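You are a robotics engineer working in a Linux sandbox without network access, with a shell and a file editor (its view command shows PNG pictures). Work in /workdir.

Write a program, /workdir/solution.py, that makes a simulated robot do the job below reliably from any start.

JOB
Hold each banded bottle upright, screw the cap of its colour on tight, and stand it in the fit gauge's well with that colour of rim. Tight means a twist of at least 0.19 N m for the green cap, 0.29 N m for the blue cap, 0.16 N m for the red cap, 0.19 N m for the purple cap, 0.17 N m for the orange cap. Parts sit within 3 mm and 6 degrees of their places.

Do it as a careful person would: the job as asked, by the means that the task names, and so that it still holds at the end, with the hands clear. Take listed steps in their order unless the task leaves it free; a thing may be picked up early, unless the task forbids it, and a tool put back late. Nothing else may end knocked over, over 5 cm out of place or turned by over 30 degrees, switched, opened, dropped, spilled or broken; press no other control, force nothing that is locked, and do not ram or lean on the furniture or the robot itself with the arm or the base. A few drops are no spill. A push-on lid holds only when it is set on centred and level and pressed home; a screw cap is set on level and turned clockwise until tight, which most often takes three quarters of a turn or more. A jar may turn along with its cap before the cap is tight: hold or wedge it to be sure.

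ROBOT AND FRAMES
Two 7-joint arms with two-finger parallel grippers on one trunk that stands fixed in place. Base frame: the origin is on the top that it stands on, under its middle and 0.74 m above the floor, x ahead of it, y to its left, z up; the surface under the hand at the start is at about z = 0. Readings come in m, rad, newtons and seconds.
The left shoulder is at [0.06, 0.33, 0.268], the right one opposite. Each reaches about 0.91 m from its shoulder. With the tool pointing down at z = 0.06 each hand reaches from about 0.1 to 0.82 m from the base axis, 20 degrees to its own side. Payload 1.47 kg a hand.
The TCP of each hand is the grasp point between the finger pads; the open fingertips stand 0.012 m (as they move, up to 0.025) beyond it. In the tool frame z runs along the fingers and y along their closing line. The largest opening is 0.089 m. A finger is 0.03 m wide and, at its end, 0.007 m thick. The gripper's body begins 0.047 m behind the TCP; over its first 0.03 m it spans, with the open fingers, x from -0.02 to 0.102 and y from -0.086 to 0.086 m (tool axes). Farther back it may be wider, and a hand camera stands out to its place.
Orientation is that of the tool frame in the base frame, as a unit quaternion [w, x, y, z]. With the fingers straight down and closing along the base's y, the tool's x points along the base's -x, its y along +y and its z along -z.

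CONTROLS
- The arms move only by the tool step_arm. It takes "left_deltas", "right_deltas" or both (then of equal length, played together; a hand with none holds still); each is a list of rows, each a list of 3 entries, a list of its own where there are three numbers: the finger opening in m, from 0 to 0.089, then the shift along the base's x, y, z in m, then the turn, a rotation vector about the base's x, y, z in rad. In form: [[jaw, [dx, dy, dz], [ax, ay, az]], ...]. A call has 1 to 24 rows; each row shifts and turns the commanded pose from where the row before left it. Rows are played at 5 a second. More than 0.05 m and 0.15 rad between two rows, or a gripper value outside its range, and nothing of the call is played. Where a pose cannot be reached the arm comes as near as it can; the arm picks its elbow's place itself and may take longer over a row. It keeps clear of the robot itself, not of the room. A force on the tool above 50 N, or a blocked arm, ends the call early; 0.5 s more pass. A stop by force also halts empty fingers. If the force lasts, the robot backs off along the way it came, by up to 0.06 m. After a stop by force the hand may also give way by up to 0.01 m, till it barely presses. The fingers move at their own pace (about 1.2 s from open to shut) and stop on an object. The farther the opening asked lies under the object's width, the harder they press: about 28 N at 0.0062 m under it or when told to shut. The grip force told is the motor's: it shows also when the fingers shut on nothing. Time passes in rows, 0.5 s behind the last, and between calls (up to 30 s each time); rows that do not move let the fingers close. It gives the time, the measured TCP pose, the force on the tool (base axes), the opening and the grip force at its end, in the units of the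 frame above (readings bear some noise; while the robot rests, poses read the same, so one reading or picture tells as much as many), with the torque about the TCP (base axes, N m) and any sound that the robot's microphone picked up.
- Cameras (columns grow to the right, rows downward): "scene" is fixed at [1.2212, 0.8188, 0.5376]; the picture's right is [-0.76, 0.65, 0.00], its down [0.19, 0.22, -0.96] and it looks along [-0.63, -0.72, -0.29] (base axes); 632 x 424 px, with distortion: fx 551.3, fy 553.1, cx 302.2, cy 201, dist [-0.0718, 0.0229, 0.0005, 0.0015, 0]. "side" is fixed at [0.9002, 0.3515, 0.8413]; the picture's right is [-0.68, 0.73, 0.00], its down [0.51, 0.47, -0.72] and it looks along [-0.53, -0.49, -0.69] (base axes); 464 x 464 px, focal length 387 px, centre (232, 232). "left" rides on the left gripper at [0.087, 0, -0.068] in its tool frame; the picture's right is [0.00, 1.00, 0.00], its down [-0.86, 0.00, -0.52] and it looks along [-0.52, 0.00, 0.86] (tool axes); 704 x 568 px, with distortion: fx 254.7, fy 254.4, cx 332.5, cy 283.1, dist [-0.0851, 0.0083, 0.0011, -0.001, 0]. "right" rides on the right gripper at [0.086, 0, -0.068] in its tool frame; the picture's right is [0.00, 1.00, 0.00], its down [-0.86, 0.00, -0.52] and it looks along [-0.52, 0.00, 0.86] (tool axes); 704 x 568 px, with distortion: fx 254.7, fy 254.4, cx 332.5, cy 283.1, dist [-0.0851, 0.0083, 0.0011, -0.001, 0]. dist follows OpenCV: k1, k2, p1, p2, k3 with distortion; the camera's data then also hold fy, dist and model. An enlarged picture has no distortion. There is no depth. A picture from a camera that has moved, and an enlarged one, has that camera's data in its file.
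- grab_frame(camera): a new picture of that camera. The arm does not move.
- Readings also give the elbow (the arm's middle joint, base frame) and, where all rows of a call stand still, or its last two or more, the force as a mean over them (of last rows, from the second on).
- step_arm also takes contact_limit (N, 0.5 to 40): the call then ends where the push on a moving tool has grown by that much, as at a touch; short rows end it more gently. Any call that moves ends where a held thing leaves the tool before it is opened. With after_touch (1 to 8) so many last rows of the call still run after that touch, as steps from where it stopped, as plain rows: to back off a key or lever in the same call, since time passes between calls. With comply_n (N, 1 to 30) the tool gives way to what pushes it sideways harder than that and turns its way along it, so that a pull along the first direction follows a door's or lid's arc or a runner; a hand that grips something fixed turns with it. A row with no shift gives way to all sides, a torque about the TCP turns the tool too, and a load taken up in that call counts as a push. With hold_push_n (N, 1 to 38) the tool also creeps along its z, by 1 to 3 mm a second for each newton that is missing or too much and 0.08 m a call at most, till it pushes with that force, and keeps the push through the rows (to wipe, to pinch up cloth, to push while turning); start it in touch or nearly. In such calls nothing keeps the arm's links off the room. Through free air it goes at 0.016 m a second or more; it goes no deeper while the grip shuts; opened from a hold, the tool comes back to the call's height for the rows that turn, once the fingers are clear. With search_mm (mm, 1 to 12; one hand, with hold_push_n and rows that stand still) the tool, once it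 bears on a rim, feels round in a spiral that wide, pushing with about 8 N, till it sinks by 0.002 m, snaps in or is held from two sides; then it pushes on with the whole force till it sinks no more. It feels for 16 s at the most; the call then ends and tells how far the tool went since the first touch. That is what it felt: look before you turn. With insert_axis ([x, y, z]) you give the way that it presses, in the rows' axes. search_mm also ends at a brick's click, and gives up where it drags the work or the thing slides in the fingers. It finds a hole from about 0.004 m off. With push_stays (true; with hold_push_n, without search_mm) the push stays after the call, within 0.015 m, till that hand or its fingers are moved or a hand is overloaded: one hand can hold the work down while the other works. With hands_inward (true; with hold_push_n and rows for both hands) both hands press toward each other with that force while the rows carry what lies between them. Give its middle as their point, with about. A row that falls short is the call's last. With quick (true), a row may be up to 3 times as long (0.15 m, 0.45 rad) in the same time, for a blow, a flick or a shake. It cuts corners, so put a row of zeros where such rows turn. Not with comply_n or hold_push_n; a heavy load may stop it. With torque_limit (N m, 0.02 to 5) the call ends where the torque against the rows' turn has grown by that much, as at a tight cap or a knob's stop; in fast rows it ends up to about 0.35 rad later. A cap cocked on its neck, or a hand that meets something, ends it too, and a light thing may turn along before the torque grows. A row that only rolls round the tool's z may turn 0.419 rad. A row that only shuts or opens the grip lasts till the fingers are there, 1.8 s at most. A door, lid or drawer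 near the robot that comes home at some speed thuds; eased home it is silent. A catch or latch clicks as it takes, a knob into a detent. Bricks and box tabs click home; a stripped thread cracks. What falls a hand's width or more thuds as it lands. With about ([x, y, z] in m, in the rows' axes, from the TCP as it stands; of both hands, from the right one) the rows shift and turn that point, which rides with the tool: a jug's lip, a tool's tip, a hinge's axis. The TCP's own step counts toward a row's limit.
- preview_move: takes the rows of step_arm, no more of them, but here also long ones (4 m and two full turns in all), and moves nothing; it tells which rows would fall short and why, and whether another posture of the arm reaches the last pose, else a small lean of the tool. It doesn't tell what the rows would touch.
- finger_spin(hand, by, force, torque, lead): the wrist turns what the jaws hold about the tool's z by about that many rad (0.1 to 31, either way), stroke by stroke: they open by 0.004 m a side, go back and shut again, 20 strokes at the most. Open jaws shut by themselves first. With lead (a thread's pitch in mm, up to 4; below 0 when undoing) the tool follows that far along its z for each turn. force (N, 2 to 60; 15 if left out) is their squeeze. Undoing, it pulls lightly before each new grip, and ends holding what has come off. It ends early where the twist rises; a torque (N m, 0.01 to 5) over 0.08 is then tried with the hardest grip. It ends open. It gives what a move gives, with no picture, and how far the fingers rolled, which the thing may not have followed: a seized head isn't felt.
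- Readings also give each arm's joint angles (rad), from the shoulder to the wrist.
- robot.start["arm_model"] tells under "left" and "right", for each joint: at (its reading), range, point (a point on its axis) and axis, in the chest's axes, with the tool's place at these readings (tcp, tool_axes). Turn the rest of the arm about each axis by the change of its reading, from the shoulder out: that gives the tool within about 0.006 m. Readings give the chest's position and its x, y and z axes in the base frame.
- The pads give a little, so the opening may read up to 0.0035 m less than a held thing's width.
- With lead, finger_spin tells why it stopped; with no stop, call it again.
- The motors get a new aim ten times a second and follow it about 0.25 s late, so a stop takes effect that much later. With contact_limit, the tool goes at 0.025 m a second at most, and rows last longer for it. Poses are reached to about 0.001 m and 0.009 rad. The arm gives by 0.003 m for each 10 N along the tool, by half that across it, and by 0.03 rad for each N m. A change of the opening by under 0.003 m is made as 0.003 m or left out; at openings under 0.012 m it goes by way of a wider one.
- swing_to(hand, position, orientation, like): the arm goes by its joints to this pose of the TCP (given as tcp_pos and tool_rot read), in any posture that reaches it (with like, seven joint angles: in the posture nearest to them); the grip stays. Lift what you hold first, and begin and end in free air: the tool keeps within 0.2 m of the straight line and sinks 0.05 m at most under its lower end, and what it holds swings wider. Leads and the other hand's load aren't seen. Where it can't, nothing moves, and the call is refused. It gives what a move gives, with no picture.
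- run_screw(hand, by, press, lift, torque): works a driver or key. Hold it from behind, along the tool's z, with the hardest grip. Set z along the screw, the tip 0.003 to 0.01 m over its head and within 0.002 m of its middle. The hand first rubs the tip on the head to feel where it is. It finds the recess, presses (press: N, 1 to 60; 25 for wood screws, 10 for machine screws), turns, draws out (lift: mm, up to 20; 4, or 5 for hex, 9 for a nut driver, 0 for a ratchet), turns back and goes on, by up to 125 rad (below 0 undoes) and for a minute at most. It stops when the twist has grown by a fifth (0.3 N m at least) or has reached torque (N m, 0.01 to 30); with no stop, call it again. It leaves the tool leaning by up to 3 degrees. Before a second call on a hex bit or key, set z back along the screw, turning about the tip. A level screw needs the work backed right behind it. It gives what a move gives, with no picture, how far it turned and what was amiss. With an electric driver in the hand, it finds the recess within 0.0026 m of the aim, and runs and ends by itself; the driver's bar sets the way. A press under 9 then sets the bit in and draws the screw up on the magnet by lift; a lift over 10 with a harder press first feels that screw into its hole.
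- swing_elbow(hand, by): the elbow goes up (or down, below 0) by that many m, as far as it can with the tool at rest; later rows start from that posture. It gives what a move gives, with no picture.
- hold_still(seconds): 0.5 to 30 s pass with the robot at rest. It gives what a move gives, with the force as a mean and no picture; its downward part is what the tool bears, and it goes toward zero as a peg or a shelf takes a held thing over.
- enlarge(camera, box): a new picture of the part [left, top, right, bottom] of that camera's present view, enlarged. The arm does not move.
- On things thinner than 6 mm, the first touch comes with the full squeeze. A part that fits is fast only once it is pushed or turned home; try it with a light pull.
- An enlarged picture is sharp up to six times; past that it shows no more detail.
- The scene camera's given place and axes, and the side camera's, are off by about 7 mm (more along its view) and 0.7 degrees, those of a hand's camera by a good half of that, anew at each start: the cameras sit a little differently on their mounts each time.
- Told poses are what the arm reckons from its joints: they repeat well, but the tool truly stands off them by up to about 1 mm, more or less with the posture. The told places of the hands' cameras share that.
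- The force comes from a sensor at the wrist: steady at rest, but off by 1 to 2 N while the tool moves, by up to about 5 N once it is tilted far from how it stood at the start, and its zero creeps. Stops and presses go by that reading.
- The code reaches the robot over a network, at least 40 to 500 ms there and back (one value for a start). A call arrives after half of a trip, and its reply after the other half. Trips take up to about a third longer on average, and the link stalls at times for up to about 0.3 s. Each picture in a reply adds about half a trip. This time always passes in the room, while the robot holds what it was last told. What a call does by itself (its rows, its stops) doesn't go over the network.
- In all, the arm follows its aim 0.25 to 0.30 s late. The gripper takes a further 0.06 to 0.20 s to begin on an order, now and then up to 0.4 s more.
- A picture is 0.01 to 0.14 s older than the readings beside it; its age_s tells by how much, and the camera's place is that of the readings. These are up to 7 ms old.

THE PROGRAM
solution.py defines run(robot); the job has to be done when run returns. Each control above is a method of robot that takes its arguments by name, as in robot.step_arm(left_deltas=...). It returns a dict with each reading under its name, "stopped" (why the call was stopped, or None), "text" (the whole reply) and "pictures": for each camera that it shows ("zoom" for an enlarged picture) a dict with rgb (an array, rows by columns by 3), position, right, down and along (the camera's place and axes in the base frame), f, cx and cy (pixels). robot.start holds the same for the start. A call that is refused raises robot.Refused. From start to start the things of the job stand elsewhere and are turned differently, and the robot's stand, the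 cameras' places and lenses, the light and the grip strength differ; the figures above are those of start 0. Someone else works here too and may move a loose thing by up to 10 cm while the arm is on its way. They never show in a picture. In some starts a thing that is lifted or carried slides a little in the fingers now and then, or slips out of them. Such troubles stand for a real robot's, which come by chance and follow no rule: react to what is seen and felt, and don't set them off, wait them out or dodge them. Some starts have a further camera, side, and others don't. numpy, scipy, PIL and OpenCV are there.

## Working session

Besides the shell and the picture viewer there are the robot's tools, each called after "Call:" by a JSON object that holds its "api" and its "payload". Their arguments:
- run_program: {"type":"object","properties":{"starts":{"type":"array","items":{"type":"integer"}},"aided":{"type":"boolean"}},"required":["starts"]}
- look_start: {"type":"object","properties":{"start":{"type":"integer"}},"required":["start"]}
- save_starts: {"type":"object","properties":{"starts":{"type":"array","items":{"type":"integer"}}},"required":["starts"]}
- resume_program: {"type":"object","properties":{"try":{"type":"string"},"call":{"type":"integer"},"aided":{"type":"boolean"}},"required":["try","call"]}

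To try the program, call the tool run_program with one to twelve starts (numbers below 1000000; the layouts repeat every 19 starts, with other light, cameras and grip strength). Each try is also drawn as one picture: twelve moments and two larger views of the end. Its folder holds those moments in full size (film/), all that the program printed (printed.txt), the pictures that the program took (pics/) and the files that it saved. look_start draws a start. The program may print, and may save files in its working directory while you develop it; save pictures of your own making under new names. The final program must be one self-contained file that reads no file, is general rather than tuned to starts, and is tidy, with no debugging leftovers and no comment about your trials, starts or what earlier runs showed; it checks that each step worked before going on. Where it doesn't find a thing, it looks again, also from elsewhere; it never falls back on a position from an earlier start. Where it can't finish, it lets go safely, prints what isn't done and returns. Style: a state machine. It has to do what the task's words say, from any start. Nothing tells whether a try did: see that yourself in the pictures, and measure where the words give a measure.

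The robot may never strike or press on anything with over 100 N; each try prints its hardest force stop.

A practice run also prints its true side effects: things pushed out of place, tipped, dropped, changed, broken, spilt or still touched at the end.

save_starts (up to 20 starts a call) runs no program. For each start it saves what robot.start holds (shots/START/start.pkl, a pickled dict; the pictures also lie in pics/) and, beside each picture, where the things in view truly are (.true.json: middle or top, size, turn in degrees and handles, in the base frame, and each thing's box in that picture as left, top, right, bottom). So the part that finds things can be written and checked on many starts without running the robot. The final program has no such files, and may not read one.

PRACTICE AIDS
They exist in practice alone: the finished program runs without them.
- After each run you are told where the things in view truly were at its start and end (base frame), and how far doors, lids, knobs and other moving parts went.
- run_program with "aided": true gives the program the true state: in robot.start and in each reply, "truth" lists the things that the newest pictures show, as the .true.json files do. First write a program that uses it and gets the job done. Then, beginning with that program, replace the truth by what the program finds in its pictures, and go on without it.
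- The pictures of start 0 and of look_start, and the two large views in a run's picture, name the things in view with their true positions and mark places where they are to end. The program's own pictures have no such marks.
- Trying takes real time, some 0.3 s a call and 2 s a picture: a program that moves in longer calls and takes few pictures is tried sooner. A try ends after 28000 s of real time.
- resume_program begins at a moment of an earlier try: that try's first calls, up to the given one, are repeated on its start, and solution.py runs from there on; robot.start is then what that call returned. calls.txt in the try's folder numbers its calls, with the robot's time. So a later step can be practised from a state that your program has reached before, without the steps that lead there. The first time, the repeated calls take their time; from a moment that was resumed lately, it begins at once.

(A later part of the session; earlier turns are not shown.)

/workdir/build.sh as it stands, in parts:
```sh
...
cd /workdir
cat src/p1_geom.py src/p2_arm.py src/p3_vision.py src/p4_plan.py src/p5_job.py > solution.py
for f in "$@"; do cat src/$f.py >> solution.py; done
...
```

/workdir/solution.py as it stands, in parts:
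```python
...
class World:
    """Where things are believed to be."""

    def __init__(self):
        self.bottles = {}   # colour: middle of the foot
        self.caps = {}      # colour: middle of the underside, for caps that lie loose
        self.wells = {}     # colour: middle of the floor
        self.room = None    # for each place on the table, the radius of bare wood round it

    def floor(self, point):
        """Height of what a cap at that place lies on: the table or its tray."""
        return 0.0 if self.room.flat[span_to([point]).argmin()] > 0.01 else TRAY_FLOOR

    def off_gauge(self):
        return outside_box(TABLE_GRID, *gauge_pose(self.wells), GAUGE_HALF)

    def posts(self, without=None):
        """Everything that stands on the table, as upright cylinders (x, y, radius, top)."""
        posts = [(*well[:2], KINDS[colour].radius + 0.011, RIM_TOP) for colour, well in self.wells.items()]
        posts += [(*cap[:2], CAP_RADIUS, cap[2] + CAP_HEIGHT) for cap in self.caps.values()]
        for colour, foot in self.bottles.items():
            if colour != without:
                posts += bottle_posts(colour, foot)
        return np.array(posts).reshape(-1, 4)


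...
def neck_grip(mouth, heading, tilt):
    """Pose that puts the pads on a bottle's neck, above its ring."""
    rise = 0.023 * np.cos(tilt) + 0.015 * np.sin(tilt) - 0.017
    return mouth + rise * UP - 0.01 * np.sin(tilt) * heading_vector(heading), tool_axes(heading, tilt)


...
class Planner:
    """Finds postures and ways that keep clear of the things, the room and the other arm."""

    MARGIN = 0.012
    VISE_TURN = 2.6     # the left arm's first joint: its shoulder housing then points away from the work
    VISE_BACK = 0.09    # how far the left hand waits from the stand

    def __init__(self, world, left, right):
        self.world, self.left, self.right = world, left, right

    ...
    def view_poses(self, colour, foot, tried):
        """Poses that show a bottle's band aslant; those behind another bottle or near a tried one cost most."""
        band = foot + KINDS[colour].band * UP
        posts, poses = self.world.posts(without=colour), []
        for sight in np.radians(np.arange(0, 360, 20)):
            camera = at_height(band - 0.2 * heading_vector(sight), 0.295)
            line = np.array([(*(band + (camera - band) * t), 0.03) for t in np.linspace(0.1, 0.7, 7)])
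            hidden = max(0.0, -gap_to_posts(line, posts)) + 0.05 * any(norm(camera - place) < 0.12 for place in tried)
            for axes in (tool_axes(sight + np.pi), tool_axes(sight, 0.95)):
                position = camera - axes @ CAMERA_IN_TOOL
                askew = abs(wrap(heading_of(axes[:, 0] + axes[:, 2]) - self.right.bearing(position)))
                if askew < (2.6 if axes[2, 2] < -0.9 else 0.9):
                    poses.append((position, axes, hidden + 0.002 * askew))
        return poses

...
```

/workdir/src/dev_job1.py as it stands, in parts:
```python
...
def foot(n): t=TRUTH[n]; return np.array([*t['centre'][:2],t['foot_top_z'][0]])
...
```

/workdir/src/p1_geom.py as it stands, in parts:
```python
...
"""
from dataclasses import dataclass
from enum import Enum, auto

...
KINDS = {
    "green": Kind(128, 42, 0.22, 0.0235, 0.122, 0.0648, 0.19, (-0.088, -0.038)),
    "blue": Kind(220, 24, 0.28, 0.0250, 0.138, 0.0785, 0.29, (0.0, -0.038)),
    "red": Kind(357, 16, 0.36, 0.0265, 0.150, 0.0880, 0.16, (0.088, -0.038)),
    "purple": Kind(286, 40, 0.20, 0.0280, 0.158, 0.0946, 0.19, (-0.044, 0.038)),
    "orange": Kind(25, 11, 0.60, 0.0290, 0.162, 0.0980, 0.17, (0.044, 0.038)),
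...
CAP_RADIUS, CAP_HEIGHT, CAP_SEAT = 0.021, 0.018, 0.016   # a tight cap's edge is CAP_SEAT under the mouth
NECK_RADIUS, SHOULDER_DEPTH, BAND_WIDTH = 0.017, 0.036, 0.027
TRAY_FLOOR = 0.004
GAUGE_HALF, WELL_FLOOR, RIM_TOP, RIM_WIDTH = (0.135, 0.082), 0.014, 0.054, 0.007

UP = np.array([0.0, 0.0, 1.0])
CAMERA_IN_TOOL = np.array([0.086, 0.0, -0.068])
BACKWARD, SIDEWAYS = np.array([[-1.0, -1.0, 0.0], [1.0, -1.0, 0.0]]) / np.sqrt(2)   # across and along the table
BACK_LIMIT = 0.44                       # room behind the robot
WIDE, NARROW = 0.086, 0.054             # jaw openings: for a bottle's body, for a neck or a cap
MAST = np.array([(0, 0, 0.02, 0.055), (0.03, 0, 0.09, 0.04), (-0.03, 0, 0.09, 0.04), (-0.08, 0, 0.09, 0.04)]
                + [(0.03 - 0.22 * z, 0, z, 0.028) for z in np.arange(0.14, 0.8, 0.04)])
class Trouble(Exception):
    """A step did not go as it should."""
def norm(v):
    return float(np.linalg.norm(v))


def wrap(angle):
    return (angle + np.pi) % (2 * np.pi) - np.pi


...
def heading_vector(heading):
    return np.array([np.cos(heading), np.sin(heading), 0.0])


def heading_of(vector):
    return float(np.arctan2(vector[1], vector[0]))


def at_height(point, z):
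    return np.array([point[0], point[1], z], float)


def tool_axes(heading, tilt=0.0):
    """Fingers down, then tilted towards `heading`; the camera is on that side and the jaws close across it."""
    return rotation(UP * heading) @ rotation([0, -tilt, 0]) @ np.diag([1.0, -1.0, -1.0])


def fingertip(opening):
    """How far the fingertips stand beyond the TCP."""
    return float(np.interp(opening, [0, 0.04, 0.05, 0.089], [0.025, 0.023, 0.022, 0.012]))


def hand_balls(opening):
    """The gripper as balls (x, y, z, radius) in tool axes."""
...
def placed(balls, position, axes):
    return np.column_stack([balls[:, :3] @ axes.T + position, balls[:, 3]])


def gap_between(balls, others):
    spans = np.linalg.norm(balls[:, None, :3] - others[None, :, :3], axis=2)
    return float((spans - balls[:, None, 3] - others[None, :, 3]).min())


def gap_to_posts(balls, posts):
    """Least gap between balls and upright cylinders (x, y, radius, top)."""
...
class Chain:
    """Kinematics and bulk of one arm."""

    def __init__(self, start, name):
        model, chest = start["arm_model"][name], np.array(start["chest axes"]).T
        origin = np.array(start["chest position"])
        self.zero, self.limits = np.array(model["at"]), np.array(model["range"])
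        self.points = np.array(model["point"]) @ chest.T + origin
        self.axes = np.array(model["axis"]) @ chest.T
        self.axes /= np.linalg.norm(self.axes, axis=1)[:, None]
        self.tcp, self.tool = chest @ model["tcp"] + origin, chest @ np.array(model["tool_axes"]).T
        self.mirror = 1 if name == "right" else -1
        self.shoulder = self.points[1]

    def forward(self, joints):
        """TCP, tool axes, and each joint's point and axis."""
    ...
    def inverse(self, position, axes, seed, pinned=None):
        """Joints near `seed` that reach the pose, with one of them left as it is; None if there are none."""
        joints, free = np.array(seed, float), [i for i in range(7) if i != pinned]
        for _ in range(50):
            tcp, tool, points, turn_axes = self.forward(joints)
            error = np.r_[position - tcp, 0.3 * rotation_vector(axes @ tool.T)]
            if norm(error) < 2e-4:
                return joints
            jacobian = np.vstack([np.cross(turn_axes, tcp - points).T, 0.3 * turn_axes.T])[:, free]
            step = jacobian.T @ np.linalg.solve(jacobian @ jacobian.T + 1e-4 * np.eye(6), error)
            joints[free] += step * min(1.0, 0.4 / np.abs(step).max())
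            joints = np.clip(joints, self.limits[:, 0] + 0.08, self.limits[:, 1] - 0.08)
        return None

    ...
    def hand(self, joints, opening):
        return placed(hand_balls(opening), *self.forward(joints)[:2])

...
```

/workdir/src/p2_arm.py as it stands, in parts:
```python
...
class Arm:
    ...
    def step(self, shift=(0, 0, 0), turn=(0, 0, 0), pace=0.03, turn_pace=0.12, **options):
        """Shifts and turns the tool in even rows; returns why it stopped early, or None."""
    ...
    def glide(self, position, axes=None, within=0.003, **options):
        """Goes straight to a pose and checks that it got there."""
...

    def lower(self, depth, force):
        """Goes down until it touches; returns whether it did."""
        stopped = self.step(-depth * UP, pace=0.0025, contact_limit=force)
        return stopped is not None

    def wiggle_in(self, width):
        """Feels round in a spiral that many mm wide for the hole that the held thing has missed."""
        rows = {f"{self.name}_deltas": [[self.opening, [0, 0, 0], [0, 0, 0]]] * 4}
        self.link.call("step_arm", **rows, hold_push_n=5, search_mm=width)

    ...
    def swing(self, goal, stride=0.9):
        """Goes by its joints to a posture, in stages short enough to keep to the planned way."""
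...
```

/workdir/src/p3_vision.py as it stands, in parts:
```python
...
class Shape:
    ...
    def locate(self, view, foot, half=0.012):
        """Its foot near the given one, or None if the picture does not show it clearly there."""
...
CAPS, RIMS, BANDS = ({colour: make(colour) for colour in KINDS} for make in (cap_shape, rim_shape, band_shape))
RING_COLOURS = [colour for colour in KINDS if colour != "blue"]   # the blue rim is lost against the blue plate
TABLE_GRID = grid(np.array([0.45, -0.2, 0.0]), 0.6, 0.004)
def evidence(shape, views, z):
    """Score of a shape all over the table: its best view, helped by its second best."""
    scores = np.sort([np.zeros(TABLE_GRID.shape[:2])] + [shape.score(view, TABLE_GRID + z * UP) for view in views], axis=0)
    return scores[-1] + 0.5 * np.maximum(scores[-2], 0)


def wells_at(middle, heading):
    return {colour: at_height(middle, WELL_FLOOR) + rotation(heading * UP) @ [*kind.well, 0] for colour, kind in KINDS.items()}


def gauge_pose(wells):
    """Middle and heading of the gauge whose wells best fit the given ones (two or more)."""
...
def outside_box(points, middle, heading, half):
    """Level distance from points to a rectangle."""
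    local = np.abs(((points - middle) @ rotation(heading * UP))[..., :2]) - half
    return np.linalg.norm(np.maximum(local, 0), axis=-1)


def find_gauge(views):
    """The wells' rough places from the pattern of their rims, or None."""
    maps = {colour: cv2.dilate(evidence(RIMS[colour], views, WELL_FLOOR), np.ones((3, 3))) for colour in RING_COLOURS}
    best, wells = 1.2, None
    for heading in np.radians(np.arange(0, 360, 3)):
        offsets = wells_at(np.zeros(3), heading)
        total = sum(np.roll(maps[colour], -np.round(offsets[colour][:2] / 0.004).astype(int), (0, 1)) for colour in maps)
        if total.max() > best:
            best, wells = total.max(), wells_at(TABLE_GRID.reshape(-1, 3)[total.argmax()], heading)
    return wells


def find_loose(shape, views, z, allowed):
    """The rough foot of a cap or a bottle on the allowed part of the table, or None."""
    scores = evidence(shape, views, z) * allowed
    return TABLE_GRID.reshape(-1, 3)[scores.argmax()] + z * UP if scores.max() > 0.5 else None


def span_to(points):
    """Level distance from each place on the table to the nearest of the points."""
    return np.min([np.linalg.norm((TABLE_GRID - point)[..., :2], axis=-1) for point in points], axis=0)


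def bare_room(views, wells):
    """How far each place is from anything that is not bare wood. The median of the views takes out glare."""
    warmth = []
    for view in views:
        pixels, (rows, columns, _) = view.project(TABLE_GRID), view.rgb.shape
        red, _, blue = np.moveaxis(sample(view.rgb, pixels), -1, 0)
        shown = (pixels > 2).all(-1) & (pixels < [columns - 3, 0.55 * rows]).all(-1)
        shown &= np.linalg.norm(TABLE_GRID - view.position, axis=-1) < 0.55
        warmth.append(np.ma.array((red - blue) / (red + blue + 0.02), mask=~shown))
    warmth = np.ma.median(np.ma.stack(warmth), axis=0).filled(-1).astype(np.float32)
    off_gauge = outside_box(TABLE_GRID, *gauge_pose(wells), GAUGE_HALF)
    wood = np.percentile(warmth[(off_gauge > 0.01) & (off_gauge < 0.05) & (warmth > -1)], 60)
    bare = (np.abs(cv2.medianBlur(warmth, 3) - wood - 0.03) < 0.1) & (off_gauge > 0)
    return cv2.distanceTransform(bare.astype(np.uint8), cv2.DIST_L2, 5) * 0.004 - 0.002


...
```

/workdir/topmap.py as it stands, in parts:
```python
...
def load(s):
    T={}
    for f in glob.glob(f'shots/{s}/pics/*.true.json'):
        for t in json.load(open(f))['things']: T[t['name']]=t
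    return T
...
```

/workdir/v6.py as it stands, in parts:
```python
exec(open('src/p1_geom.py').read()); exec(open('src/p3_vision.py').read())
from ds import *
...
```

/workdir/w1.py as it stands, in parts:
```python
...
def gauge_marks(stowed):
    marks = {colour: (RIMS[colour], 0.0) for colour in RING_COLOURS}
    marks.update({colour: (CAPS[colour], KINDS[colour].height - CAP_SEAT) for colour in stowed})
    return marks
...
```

```bash
cd /workdir && mkdir -p old && cp -r src old/src_014 && python3 - <<'EOF'
import re
def sub(path, old, new, count=1):
    s=open(path).read(); assert old in s,(path,old); open(path,'w').write(s.replace(old,new,count))
g='src/p1_geom.py'
sub(g,'from dataclasses import dataclass\n','from collections import Counter\nfrom dataclasses import dataclass\n')
sub(g,'TRAY_FLOOR = 0.004\n','TRAY_FLOOR, TALLEST = 0.004, 0.19\n')
sub(g,'''def fingertip(opening):''','''def stance(axes):
    """Heading and tilt of the tool, as tool_axes takes them."""
    heading = heading_of(axes[:, 1]) + np.pi / 2
    return heading, float(np.arctan2(axes[:, 2] @ heading_vector(heading), -axes[2, 2]))


def fingertip(opening):''')
sub(g,'''            if norm(error) < 2e-4:
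                return joints
''','''            if norm(error) < 2e-4:
                return joints if joints[3] > self.STRETCHED else None
''')
sub(g,'''    """Kinematics and bulk of one arm."""

''','''    """Kinematics and bulk of one arm."""

    STRETCHED = 0.6     # the elbow's angle under which the arm is too straight to work

''')
a='src/p2_arm.py'
sub(a,'''        stopped = self.step(-depth * UP, pace=0.0025, contact_limit=force)
        return stopped is not None
''','''        goal = self.position - depth * UP
        stopped = self.step(-depth * UP, pace=0.0025, contact_limit=force)
        if not stopped and norm(goal - self.position) > 0.004:
            raise Trouble(f"the {self.name} arm falls short of {goal.round(3)}")
        return stopped is not None
''')
sub(a,'hold_push_n=5, search_mm=width)','hold_push_n=5, search_mm=width, insert_axis=[0, 0, -1])')
sub(a,'''    def lower(self, depth, force):''','''    def creep(self, position, axes):
        """Glides so that a touch stops it."""
        self.glide(position, axes, contact_limit=8)

    def lower(self, depth, force):''')
v='src/p3_vision.py'
s=open(v).read()
i=s.index('def find_gauge(views):'); j=s.index('def find_loose(')
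s=s[:i]+'''def gauge_marks(filled):
    """What shows where each well is, its rim or its bottle's cap, and how far over the well's floor."""
    marks = {colour: (RIMS[colour], 0.0) for colour in RING_COLOURS}
    return marks | {colour: (CAPS[colour], KINDS[colour].height - CAP_SEAT) for colour in filled}


def sight_wells(views, wells, filled):
    """Measured places of the wells whose marks show near the given ones."""
    seen = {}
    for colour, (shape, lift) in gauge_marks(filled).items():
        feet = [shape.locate(view, wells[colour] + lift * UP) for view in views
                if norm((wells[colour] - view.position)[:2]) < 0.36]
        feet = [foot for foot in feet if foot is not None]
        if feet:
            seen[colour] = np.median(feet, axis=0) - lift * UP
    return seen


def find_gauge(views, filled):
    """The wells' rough places from the pattern of their marks, or None."""
    maps = {colour: cv2.dilate(evidence(shape, views, WELL_FLOOR + lift), np.ones((3, 3)))
            for colour, (shape, lift) in gauge_marks(filled).items()}
    best, wells = 1.2, None
    for heading in np.radians(np.arange(0, 360, 3)):
        offsets = wells_at(np.zeros(3), heading)
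        total = sum(np.roll(maps[colour], -np.round(offsets[colour][:2] / 0.004).astype(int), (0, 1)) for colour in maps)
        if total.max() > best:
            best, wells = total.max(), wells_at(TABLE_GRID.reshape(-1, 3)[total.argmax()], heading)
    return wells


def measure_gauge(views, filled):
    """The wells' exact places, or None unless two marks or more agree on them."""
    rough = find_gauge(views, filled)
    seen = {} if rough is None else sight_wells(views, rough, filled)
    if len(seen) < 2:
        return None
    wells = wells_at(*gauge_pose(seen))
    return wells if np.median([norm(seen[colour] - wells[colour]) for colour in seen]) < 0.003 else None


'''+s[j:]
s=s.replace('''    """How far each place is from anything that is not bare wood. The median of the views takes out glare."""''','''    """How far each place is from anything but bare wood and the gauge. The median of the views takes out glare."""''')
s=s.replace('''    bare = (np.abs(cv2.medianBlur(warmth, 3) - wood - 0.03) < 0.1) & (off_gauge > 0)
    return cv2.distanceTransform(bare.astype(np.uint8), cv2.DIST_L2, 5) * 0.004 - 0.002
''','''    covered = ((np.abs(cv2.medianBlur(warmth, 3) - wood - 0.03) > 0.1) & (off_gauge > 0)).astype(np.uint8)
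    solid = cv2.morphologyEx(covered, cv2.MORPH_OPEN, np.ones((4, 4), np.uint8))
    covered = np.where(off_gauge < 0.015, solid, covered)
    return cv2.distanceTransform(1 - covered, cv2.DIST_L2, 5) * 0.004 - 0.002
''').replace('np.ones((4, 4), np.uint8))','np.ones((5, 5), np.uint8))')
s=s.replace('''def bare_room(''','''def value_at(chart, point):
    return float(chart.flat[span_to([point]).argmin()])


def bare_room(''')
open(v,'w').write(s)
EOF
cat > src/p4_plan.py <<'EOF'


class World:
    """Where things are believed to be."""

    def __init__(self):
        self.bottles = {}       # colour: middle of the foot
        self.caps = {}          # colour: middle of the underside, where it last lay loose
        self.wells = {}         # colour: middle of the floor
        self.room = None        # for each place on the table, the radius of bare wood round it
        self.capped = set()     # colours whose cap is on its bottle
        self.stowed = set()     # colours whose bottle is in its well

    def place_gauge(self, wells):
        self.wells = wells
        self.bottles.update({colour: wells[colour] for colour in self.stowed})

    def loose_caps(self):
        return {colour: foot for colour, foot in self.caps.items() if colour not in self.capped}

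    def loose_bottles(self):
        return {colour: foot for colour, foot in self.bottles.items() if colour not in self.stowed}

    def off_gauge(self):
        return outside_box(TABLE_GRID, *gauge_pose(self.wells), GAUGE_HALF)

    def footing(self, point):
        """The point on what is under it: a well's floor, a tray or the table."""
        if value_at(self.off_gauge(), point) == 0:
            return at_height(point, WELL_FLOOR)
        return at_height(point, 0.0 if value_at(self.room, point) > 0.01 else TRAY_FLOOR)

    def posts(self, without=None):
        """What stands on the table, but for the thing at one place, as upright cylinders (x, y, radius, top)."""
        posts = [(*well[:2], KINDS[colour].radius + 0.011, RIM_TOP) for colour, well in self.wells.items()]
        posts += [(*cap[:2], CAP_RADIUS, cap[2] + CAP_HEIGHT) for cap in self.loose_caps().values()]
        posts += [post for colour, foot in self.bottles.items() for post in bottle_posts(colour, foot)]
        return np.array([post for post in posts if without is None or norm(post[:2] - without[:2]) > 0.01]).reshape(-1, 4)


def bottle_posts(colour, foot):
    top = foot[2] + KINDS[colour].height
    return [(*foot[:2], KINDS[colour].radius, top - SHOULDER_DEPTH + 0.008), (*foot[:2], CAP_RADIUS, top + 0.005)]


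def bottle_balls(colour, foot):
    kind = KINDS[colour]
    rim = [(*(foot + heading_vector(a) * (kind.radius - 0.008) + 0.008 * UP), 0.009) for a in np.arange(6) * np.pi / 3]
    return np.array(rim + [(*(foot + z * UP), kind.radius) for z in np.arange(0.03, kind.height - 0.04, 0.02)])


def neck_grip(mouth, heading, tilt):
    """Pose that puts the pads on a bottle's neck, above its ring."""
    rise = 0.023 * np.cos(tilt) + 0.015 * np.sin(abs(tilt)) - 0.017
    return mouth + rise * UP - 0.01 * np.sin(tilt) * heading_vector(heading), tool_axes(heading, tilt)


def body_grip(stand, heading, back=0.0):
    """Pose that puts the pads round the body of a bottle on the stand, from the side, or that far back from there."""
    axes = tool_axes(heading, np.radians(87))
    return at_height(stand, 0.066) - (0.009 + back) * axes[:, 2], axes


class Load:
    """What the right hand has just gripped: where its foot stood, and how it rides with the tool."""

    def __init__(self, origin, balls, arm):
        self.origin, self.tilt = origin, stance(arm.axes)[1]
        self.hang = (origin - arm.position) @ arm.axes * [1, 0, 1]
        self.balls = np.column_stack([(balls[:, :3] - origin) @ arm.axes + self.hang, balls[:, 3]])


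class Planner:
    """Finds postures and ways that keep clear of the things, the room and the other arm."""

    MARGIN = 0.012
    VISE_TURN = 2.6     # the left arm's first joint: its shoulder housing then points away from the work
    VISE_BACK = 0.09    # how far the left hand waits from the stand

    def __init__(self, world, left, right):
        self.world, self.left, self.right = world, left, right
        self.chosen, self.shunned = [], []      # the last pose picked, and those that led to trouble

    # Clearance

    def obstacles(self, left_joints=None):
        """What the right arm has to keep off. The robot itself stops short of its own links, hence their margin."""
        joints, chain = self.left.joints if left_joints is None else left_joints, self.left.chain
        return np.vstack([MAST, chain.links(joints) + [0, 0, 0, self.MARGIN], chain.hand(joints, self.left.gap)])

    def clearance(self, arm, joints, posts, balls, end):
        """Least gap round an arm whose hand and load are the balls `end`, in tool axes."""
        links, end = arm.chain.links(joints), placed(end, *arm.chain.forward(joints)[:2])
        bulk = np.vstack([links[6:], end])
        behind = BACK_LIMIT - (bulk[:, :3] @ BACKWARD + bulk[:, 3]).max()
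        return min(gap_to_posts(bulk, posts), gap_between(bulk, balls), gap_between(end, links[:9]) - self.MARGIN, behind)

    def way_is_clear(self, way, posts, balls, end):
        for first, last in zip(way, way[1:]):
            count = 3 + int(np.abs(last - first)[:6].max() / 0.04 + abs(last[6] - first[6]) / 0.25)
            if any(self.clearance(self.right, joints, posts, balls, end) < self.MARGIN / 2
                   for joints in np.linspace(first, last, count)):
                return False
        return True

    # Poses of the right hand, each as (position, axes, cost)

    def posture(self, position, axes):
        """The right arm's joints for a pose, with the elbow up."""
        bearing = self.right.bearing(position)
        roll = np.clip(wrap(bearing - stance(axes)[0]), -2.9, 2.9)
        return self.right.chain.inverse(position, axes, [bearing, -0.1, 0, 1.5, 0, 1.2, roll], pinned=2)

    def headings(self, point, prefer):
        """Headings that the wrist can roll to at a point, each with its cost."""
        bearing = self.right.bearing(point)
        prefer = bearing if prefer is None else prefer
        return [(heading, 0.002 * abs(wrap(heading - prefer))) for heading in bearing + np.radians(np.arange(-150, 151, 15))]

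    def poses(self, point, tilt=0.0, hang=(0, 0, 0), prefer=None):
        """Poses all round that put a point of the tool, `hang`, at a place."""
        return [(point - tool_axes(heading, tilt) @ hang, tool_axes(heading, tilt), cost)
                for heading, cost in self.headings(point, prefer)]

    def cap_poses(self, foot, tilts=(0, 0.35, -0.35, 0.6, -0.6), prefer=None):
        """Poses all round that grip a cap; they lean only to get room."""
        return [(*neck_grip(foot + 0.021 * UP, heading, tilt), cost + 0.03 * abs(tilt))
                for tilt in tilts for heading, cost in self.headings(foot, prefer)]

    def neck_poses(self, mouth):
        """Poses that take a bottle by its neck; they lean to reach far."""
        bearing = self.right.bearing(mouth)
        return [(*neck_grip(mouth, bearing + askew, tilt), 0.01 * abs(tilt) + 0.001 * abs(askew))
                for tilt in np.radians([0, 15, 30, 40, 50, 58, -20, -35])
                for askew in ((0, 0.3, -0.3) if tilt > 0 else (0, 0.8, -0.8, 1.57, -1.57))]

    def view_poses(self, colour, foot, tried):
        """Poses that show a bottle's band aslant; those behind another bottle or near a tried one cost most."""
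        band = foot + KINDS[colour].band * UP
        posts, poses = self.world.posts(without=foot), []
        for sight in np.radians(np.arange(0, 360, 20)):
            camera = at_height(band - 0.2 * heading_vector(sight), 0.295)
            line = np.array([(*(band + (camera - band) * t), 0.03) for t in np.linspace(0.1, 0.7, 7)])
            hidden = max(0.0, -gap_to_posts(line, posts)) + 0.05 * any(norm(camera - place) < 0.12 for place in tried)
            for heading, tilt, most in ((sight + np.pi, 0.0, 2.6), (sight, 0.95, 0.9)):
                position = camera - tool_axes(heading, tilt) @ CAMERA_IN_TOOL
                askew = abs(wrap(heading - self.right.bearing(position)))
                if askew < most:
                    poses.append((position, tool_axes(heading, tilt), hidden + 0.002 * askew))
        return poses

    def clearest(self, poses, posts, balls, rise):
        """The pose with most room for least cost that the hand can also go up from by `rise`, or None."""
        best, best_score, end = None, -1.0, hand_balls(NARROW)
        for position, axes, cost in sorted(poses, key=lambda pose: pose[2]):
            if 0.025 - cost <= best_score:
                break
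            cost += 0.02 * sum(norm(position - place) < 0.02 and norm(axes - turn) < 0.8 for place, turn in self.shunned)
            gap = 0.025
            for height in (rise, 0.0, rise / 2) if rise else (0.0,):
                joints = self.posture(position + height * UP, axes)
                gap = -1.0 if joints is None else min(gap, self.clearance(self.right, joints, posts, balls, end))
                if gap <= 0 or gap - cost <= best_score:
                    break
            else:
                best, best_score = (position, axes), gap - cost
        return best

    def best_pose(self, poses, rise=0.0, without=None):
        best = self.clearest(poses, self.world.posts(without), self.obstacles(), rise)
        if best is None:
            raise Trouble(f"there is no room for the hand at {poses[0][0].round(2)}")
        self.chosen = [best]
        return best

    # Ways of the right hand

    @staticmethod
    def highest(position, height, solve):
        """Joints for the highest place over `position`, up to `height`, that `solve` finds joints for."""
        for z in [*np.arange(height, position[2], -0.02), position[2]]:
            joints = solve(at_height(position, z))
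            if joints is not None:
                return joints
        return None

    def approach(self, position, axes, load=None):
        """Takes the right hand straight up till it is above everything, and across to over a pose."""
        arm, posts, balls = self.right, self.world.posts(load and load.origin), self.obstacles()
        end = np.vstack([hand_balls(arm.gap), *([load.balls] if load else [])])
        hanging = max((end[:, 3] - end[:, :3] @ turn[2]).max() for turn in (arm.axes, axes))
        for height in np.arange(TALLEST + self.MARGIN + hanging, 0.46, 0.02):
            first = self.highest(arm.position, height, lambda at: arm.chain.inverse(at, arm.axes, arm.joints))
            first, last = arm.joints if first is None else first, self.highest(position, height, lambda at: self.posture(at, axes))
            if last is None:
                break
            bends = ([0, -0.25, 0, 0, 0, 0.25, 0], [0, 0.1, 0, -0.35, 0, -0.45, 0]) if height > 0.33 else ()
            for way in [[first, last]] + [[first, (first + last) / 2 + bend, last] for bend in bends]:
                if self.way_is_clear(way, posts, balls, end):
                    rise = arm.chain.forward(first)[0][2] - arm.position[2]
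                    if rise > 0.005:
                        arm.rise(rise)
                    for joints in way[1:]:
                        arm.swing(joints)
                    return
        raise Trouble(f"there is no clear way to {position.round(3)}")

    def travel(self, position, axes, load=None):
        self.approach(position, axes, load)
        self.right.creep(position, axes)

    # The stand, where the left hand holds a bottle

    def vise_posture(self, position, axes):
        seed = [self.VISE_TURN, -1.0, -2.5, 1.7, 0.6, 1.6, -2.4]
        return self.left.chain.inverse(position, axes, seed, pinned=0)

    def vise_gap(self, colour, stand, heading):
        """Least room that both hands have when they cap that bottle on the stand."""
        world, posts = self.world, self.world.posts(without=self.world.bottles[colour])
        mouth = stand + KINDS[colour].height * UP
        postures = [self.vise_posture(*body_grip(stand, heading, back)) for back in (0, self.VISE_BACK)]
        if any(joints is None or joints[3] < 0.75 for joints in postures) or self.posture(mouth + 0.1 * UP, tool_axes(0)) is None:
            return -1.0
        return min(0.04, *(self.clearance(self.left, joints, posts, MAST, hand_balls(WIDE)) for joints in postures))

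    def stand_suits(self, colour, stand, heading):
        """Whether the bottle has room on the stand, the hands round it, and the right hand at its cap meanwhile."""
        world, posts = self.world, self.world.posts(without=self.world.bottles[colour])
        mouth = stand + KINDS[colour].height * UP
        turning = np.vstack([placed(hand_balls(NARROW), mouth + 0.007 * UP, tool_axes(a)) for a in np.arange(12) * np.pi / 6])
        if min(value_at(np.minimum(world.room, world.off_gauge()), stand) - 0.022, self.vise_gap(colour, stand, heading),
               gap_to_posts(np.vstack([turning, bottle_balls(colour, stand)]), posts)) <= 0:
            return False
        if colour in world.capped:
            return True
        posts = np.vstack([[post for post in posts if norm(post[:2] - world.caps[colour][:2]) > 0.01], bottle_posts(colour, stand)])
        balls = self.obstacles(self.vise_posture(*body_grip(stand, heading)))
        return self.clearest(self.cap_poses(world.caps[colour]), posts, balls, 0.2) is not None

    def choose_stand(self, colour):
        """The roomiest bare place that suits, best between the caps and the gauge, and the left hand's heading there."""
        world, wells, along = self.world, list(self.world.wells.values()), TABLE_GRID @ SIDEWAYS
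        caps = [*world.loose_caps().values()] or [self.left.chain.shoulder]
        others = [foot for other, foot in world.loose_bottles().items() if other != colour] or [self.right.chain.shoulder]
        ends = [np.mean(things, axis=0) @ SIDEWAYS for things in (caps, wells)]
        room = np.minimum(world.room, world.off_gauge())
        margin = np.min([room - 0.029, span_to(wells) - 0.095, span_to(caps) - 0.085, span_to(others) - 0.15,
                         -TABLE_GRID @ BACKWARD - 0.23, along - ends[0], ends[1] - along + 0.035,
                         0.63 - span_to([self.right.chain.shoulder]), 0.64 - span_to([self.left.chain.shoulder])], axis=0)
        margin[room < 0.024] = -1.0
        while margin.max() > -0.05:
            stand = TABLE_GRID.reshape(-1, 3)[margin.argmax()]
            heading = max(np.radians([-135, -125, -145, -115, -155, -105, -165, -95]),
                          key=lambda heading: round(self.vise_gap(colour, stand, heading), 3))
            if self.stand_suits(colour, stand, heading):
                return stand, heading
            margin[span_to([stand]) < 0.025] = -1.0
        raise Trouble("there is no bare place to cap the bottle on")
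EOF
```

```text
(no output)
```

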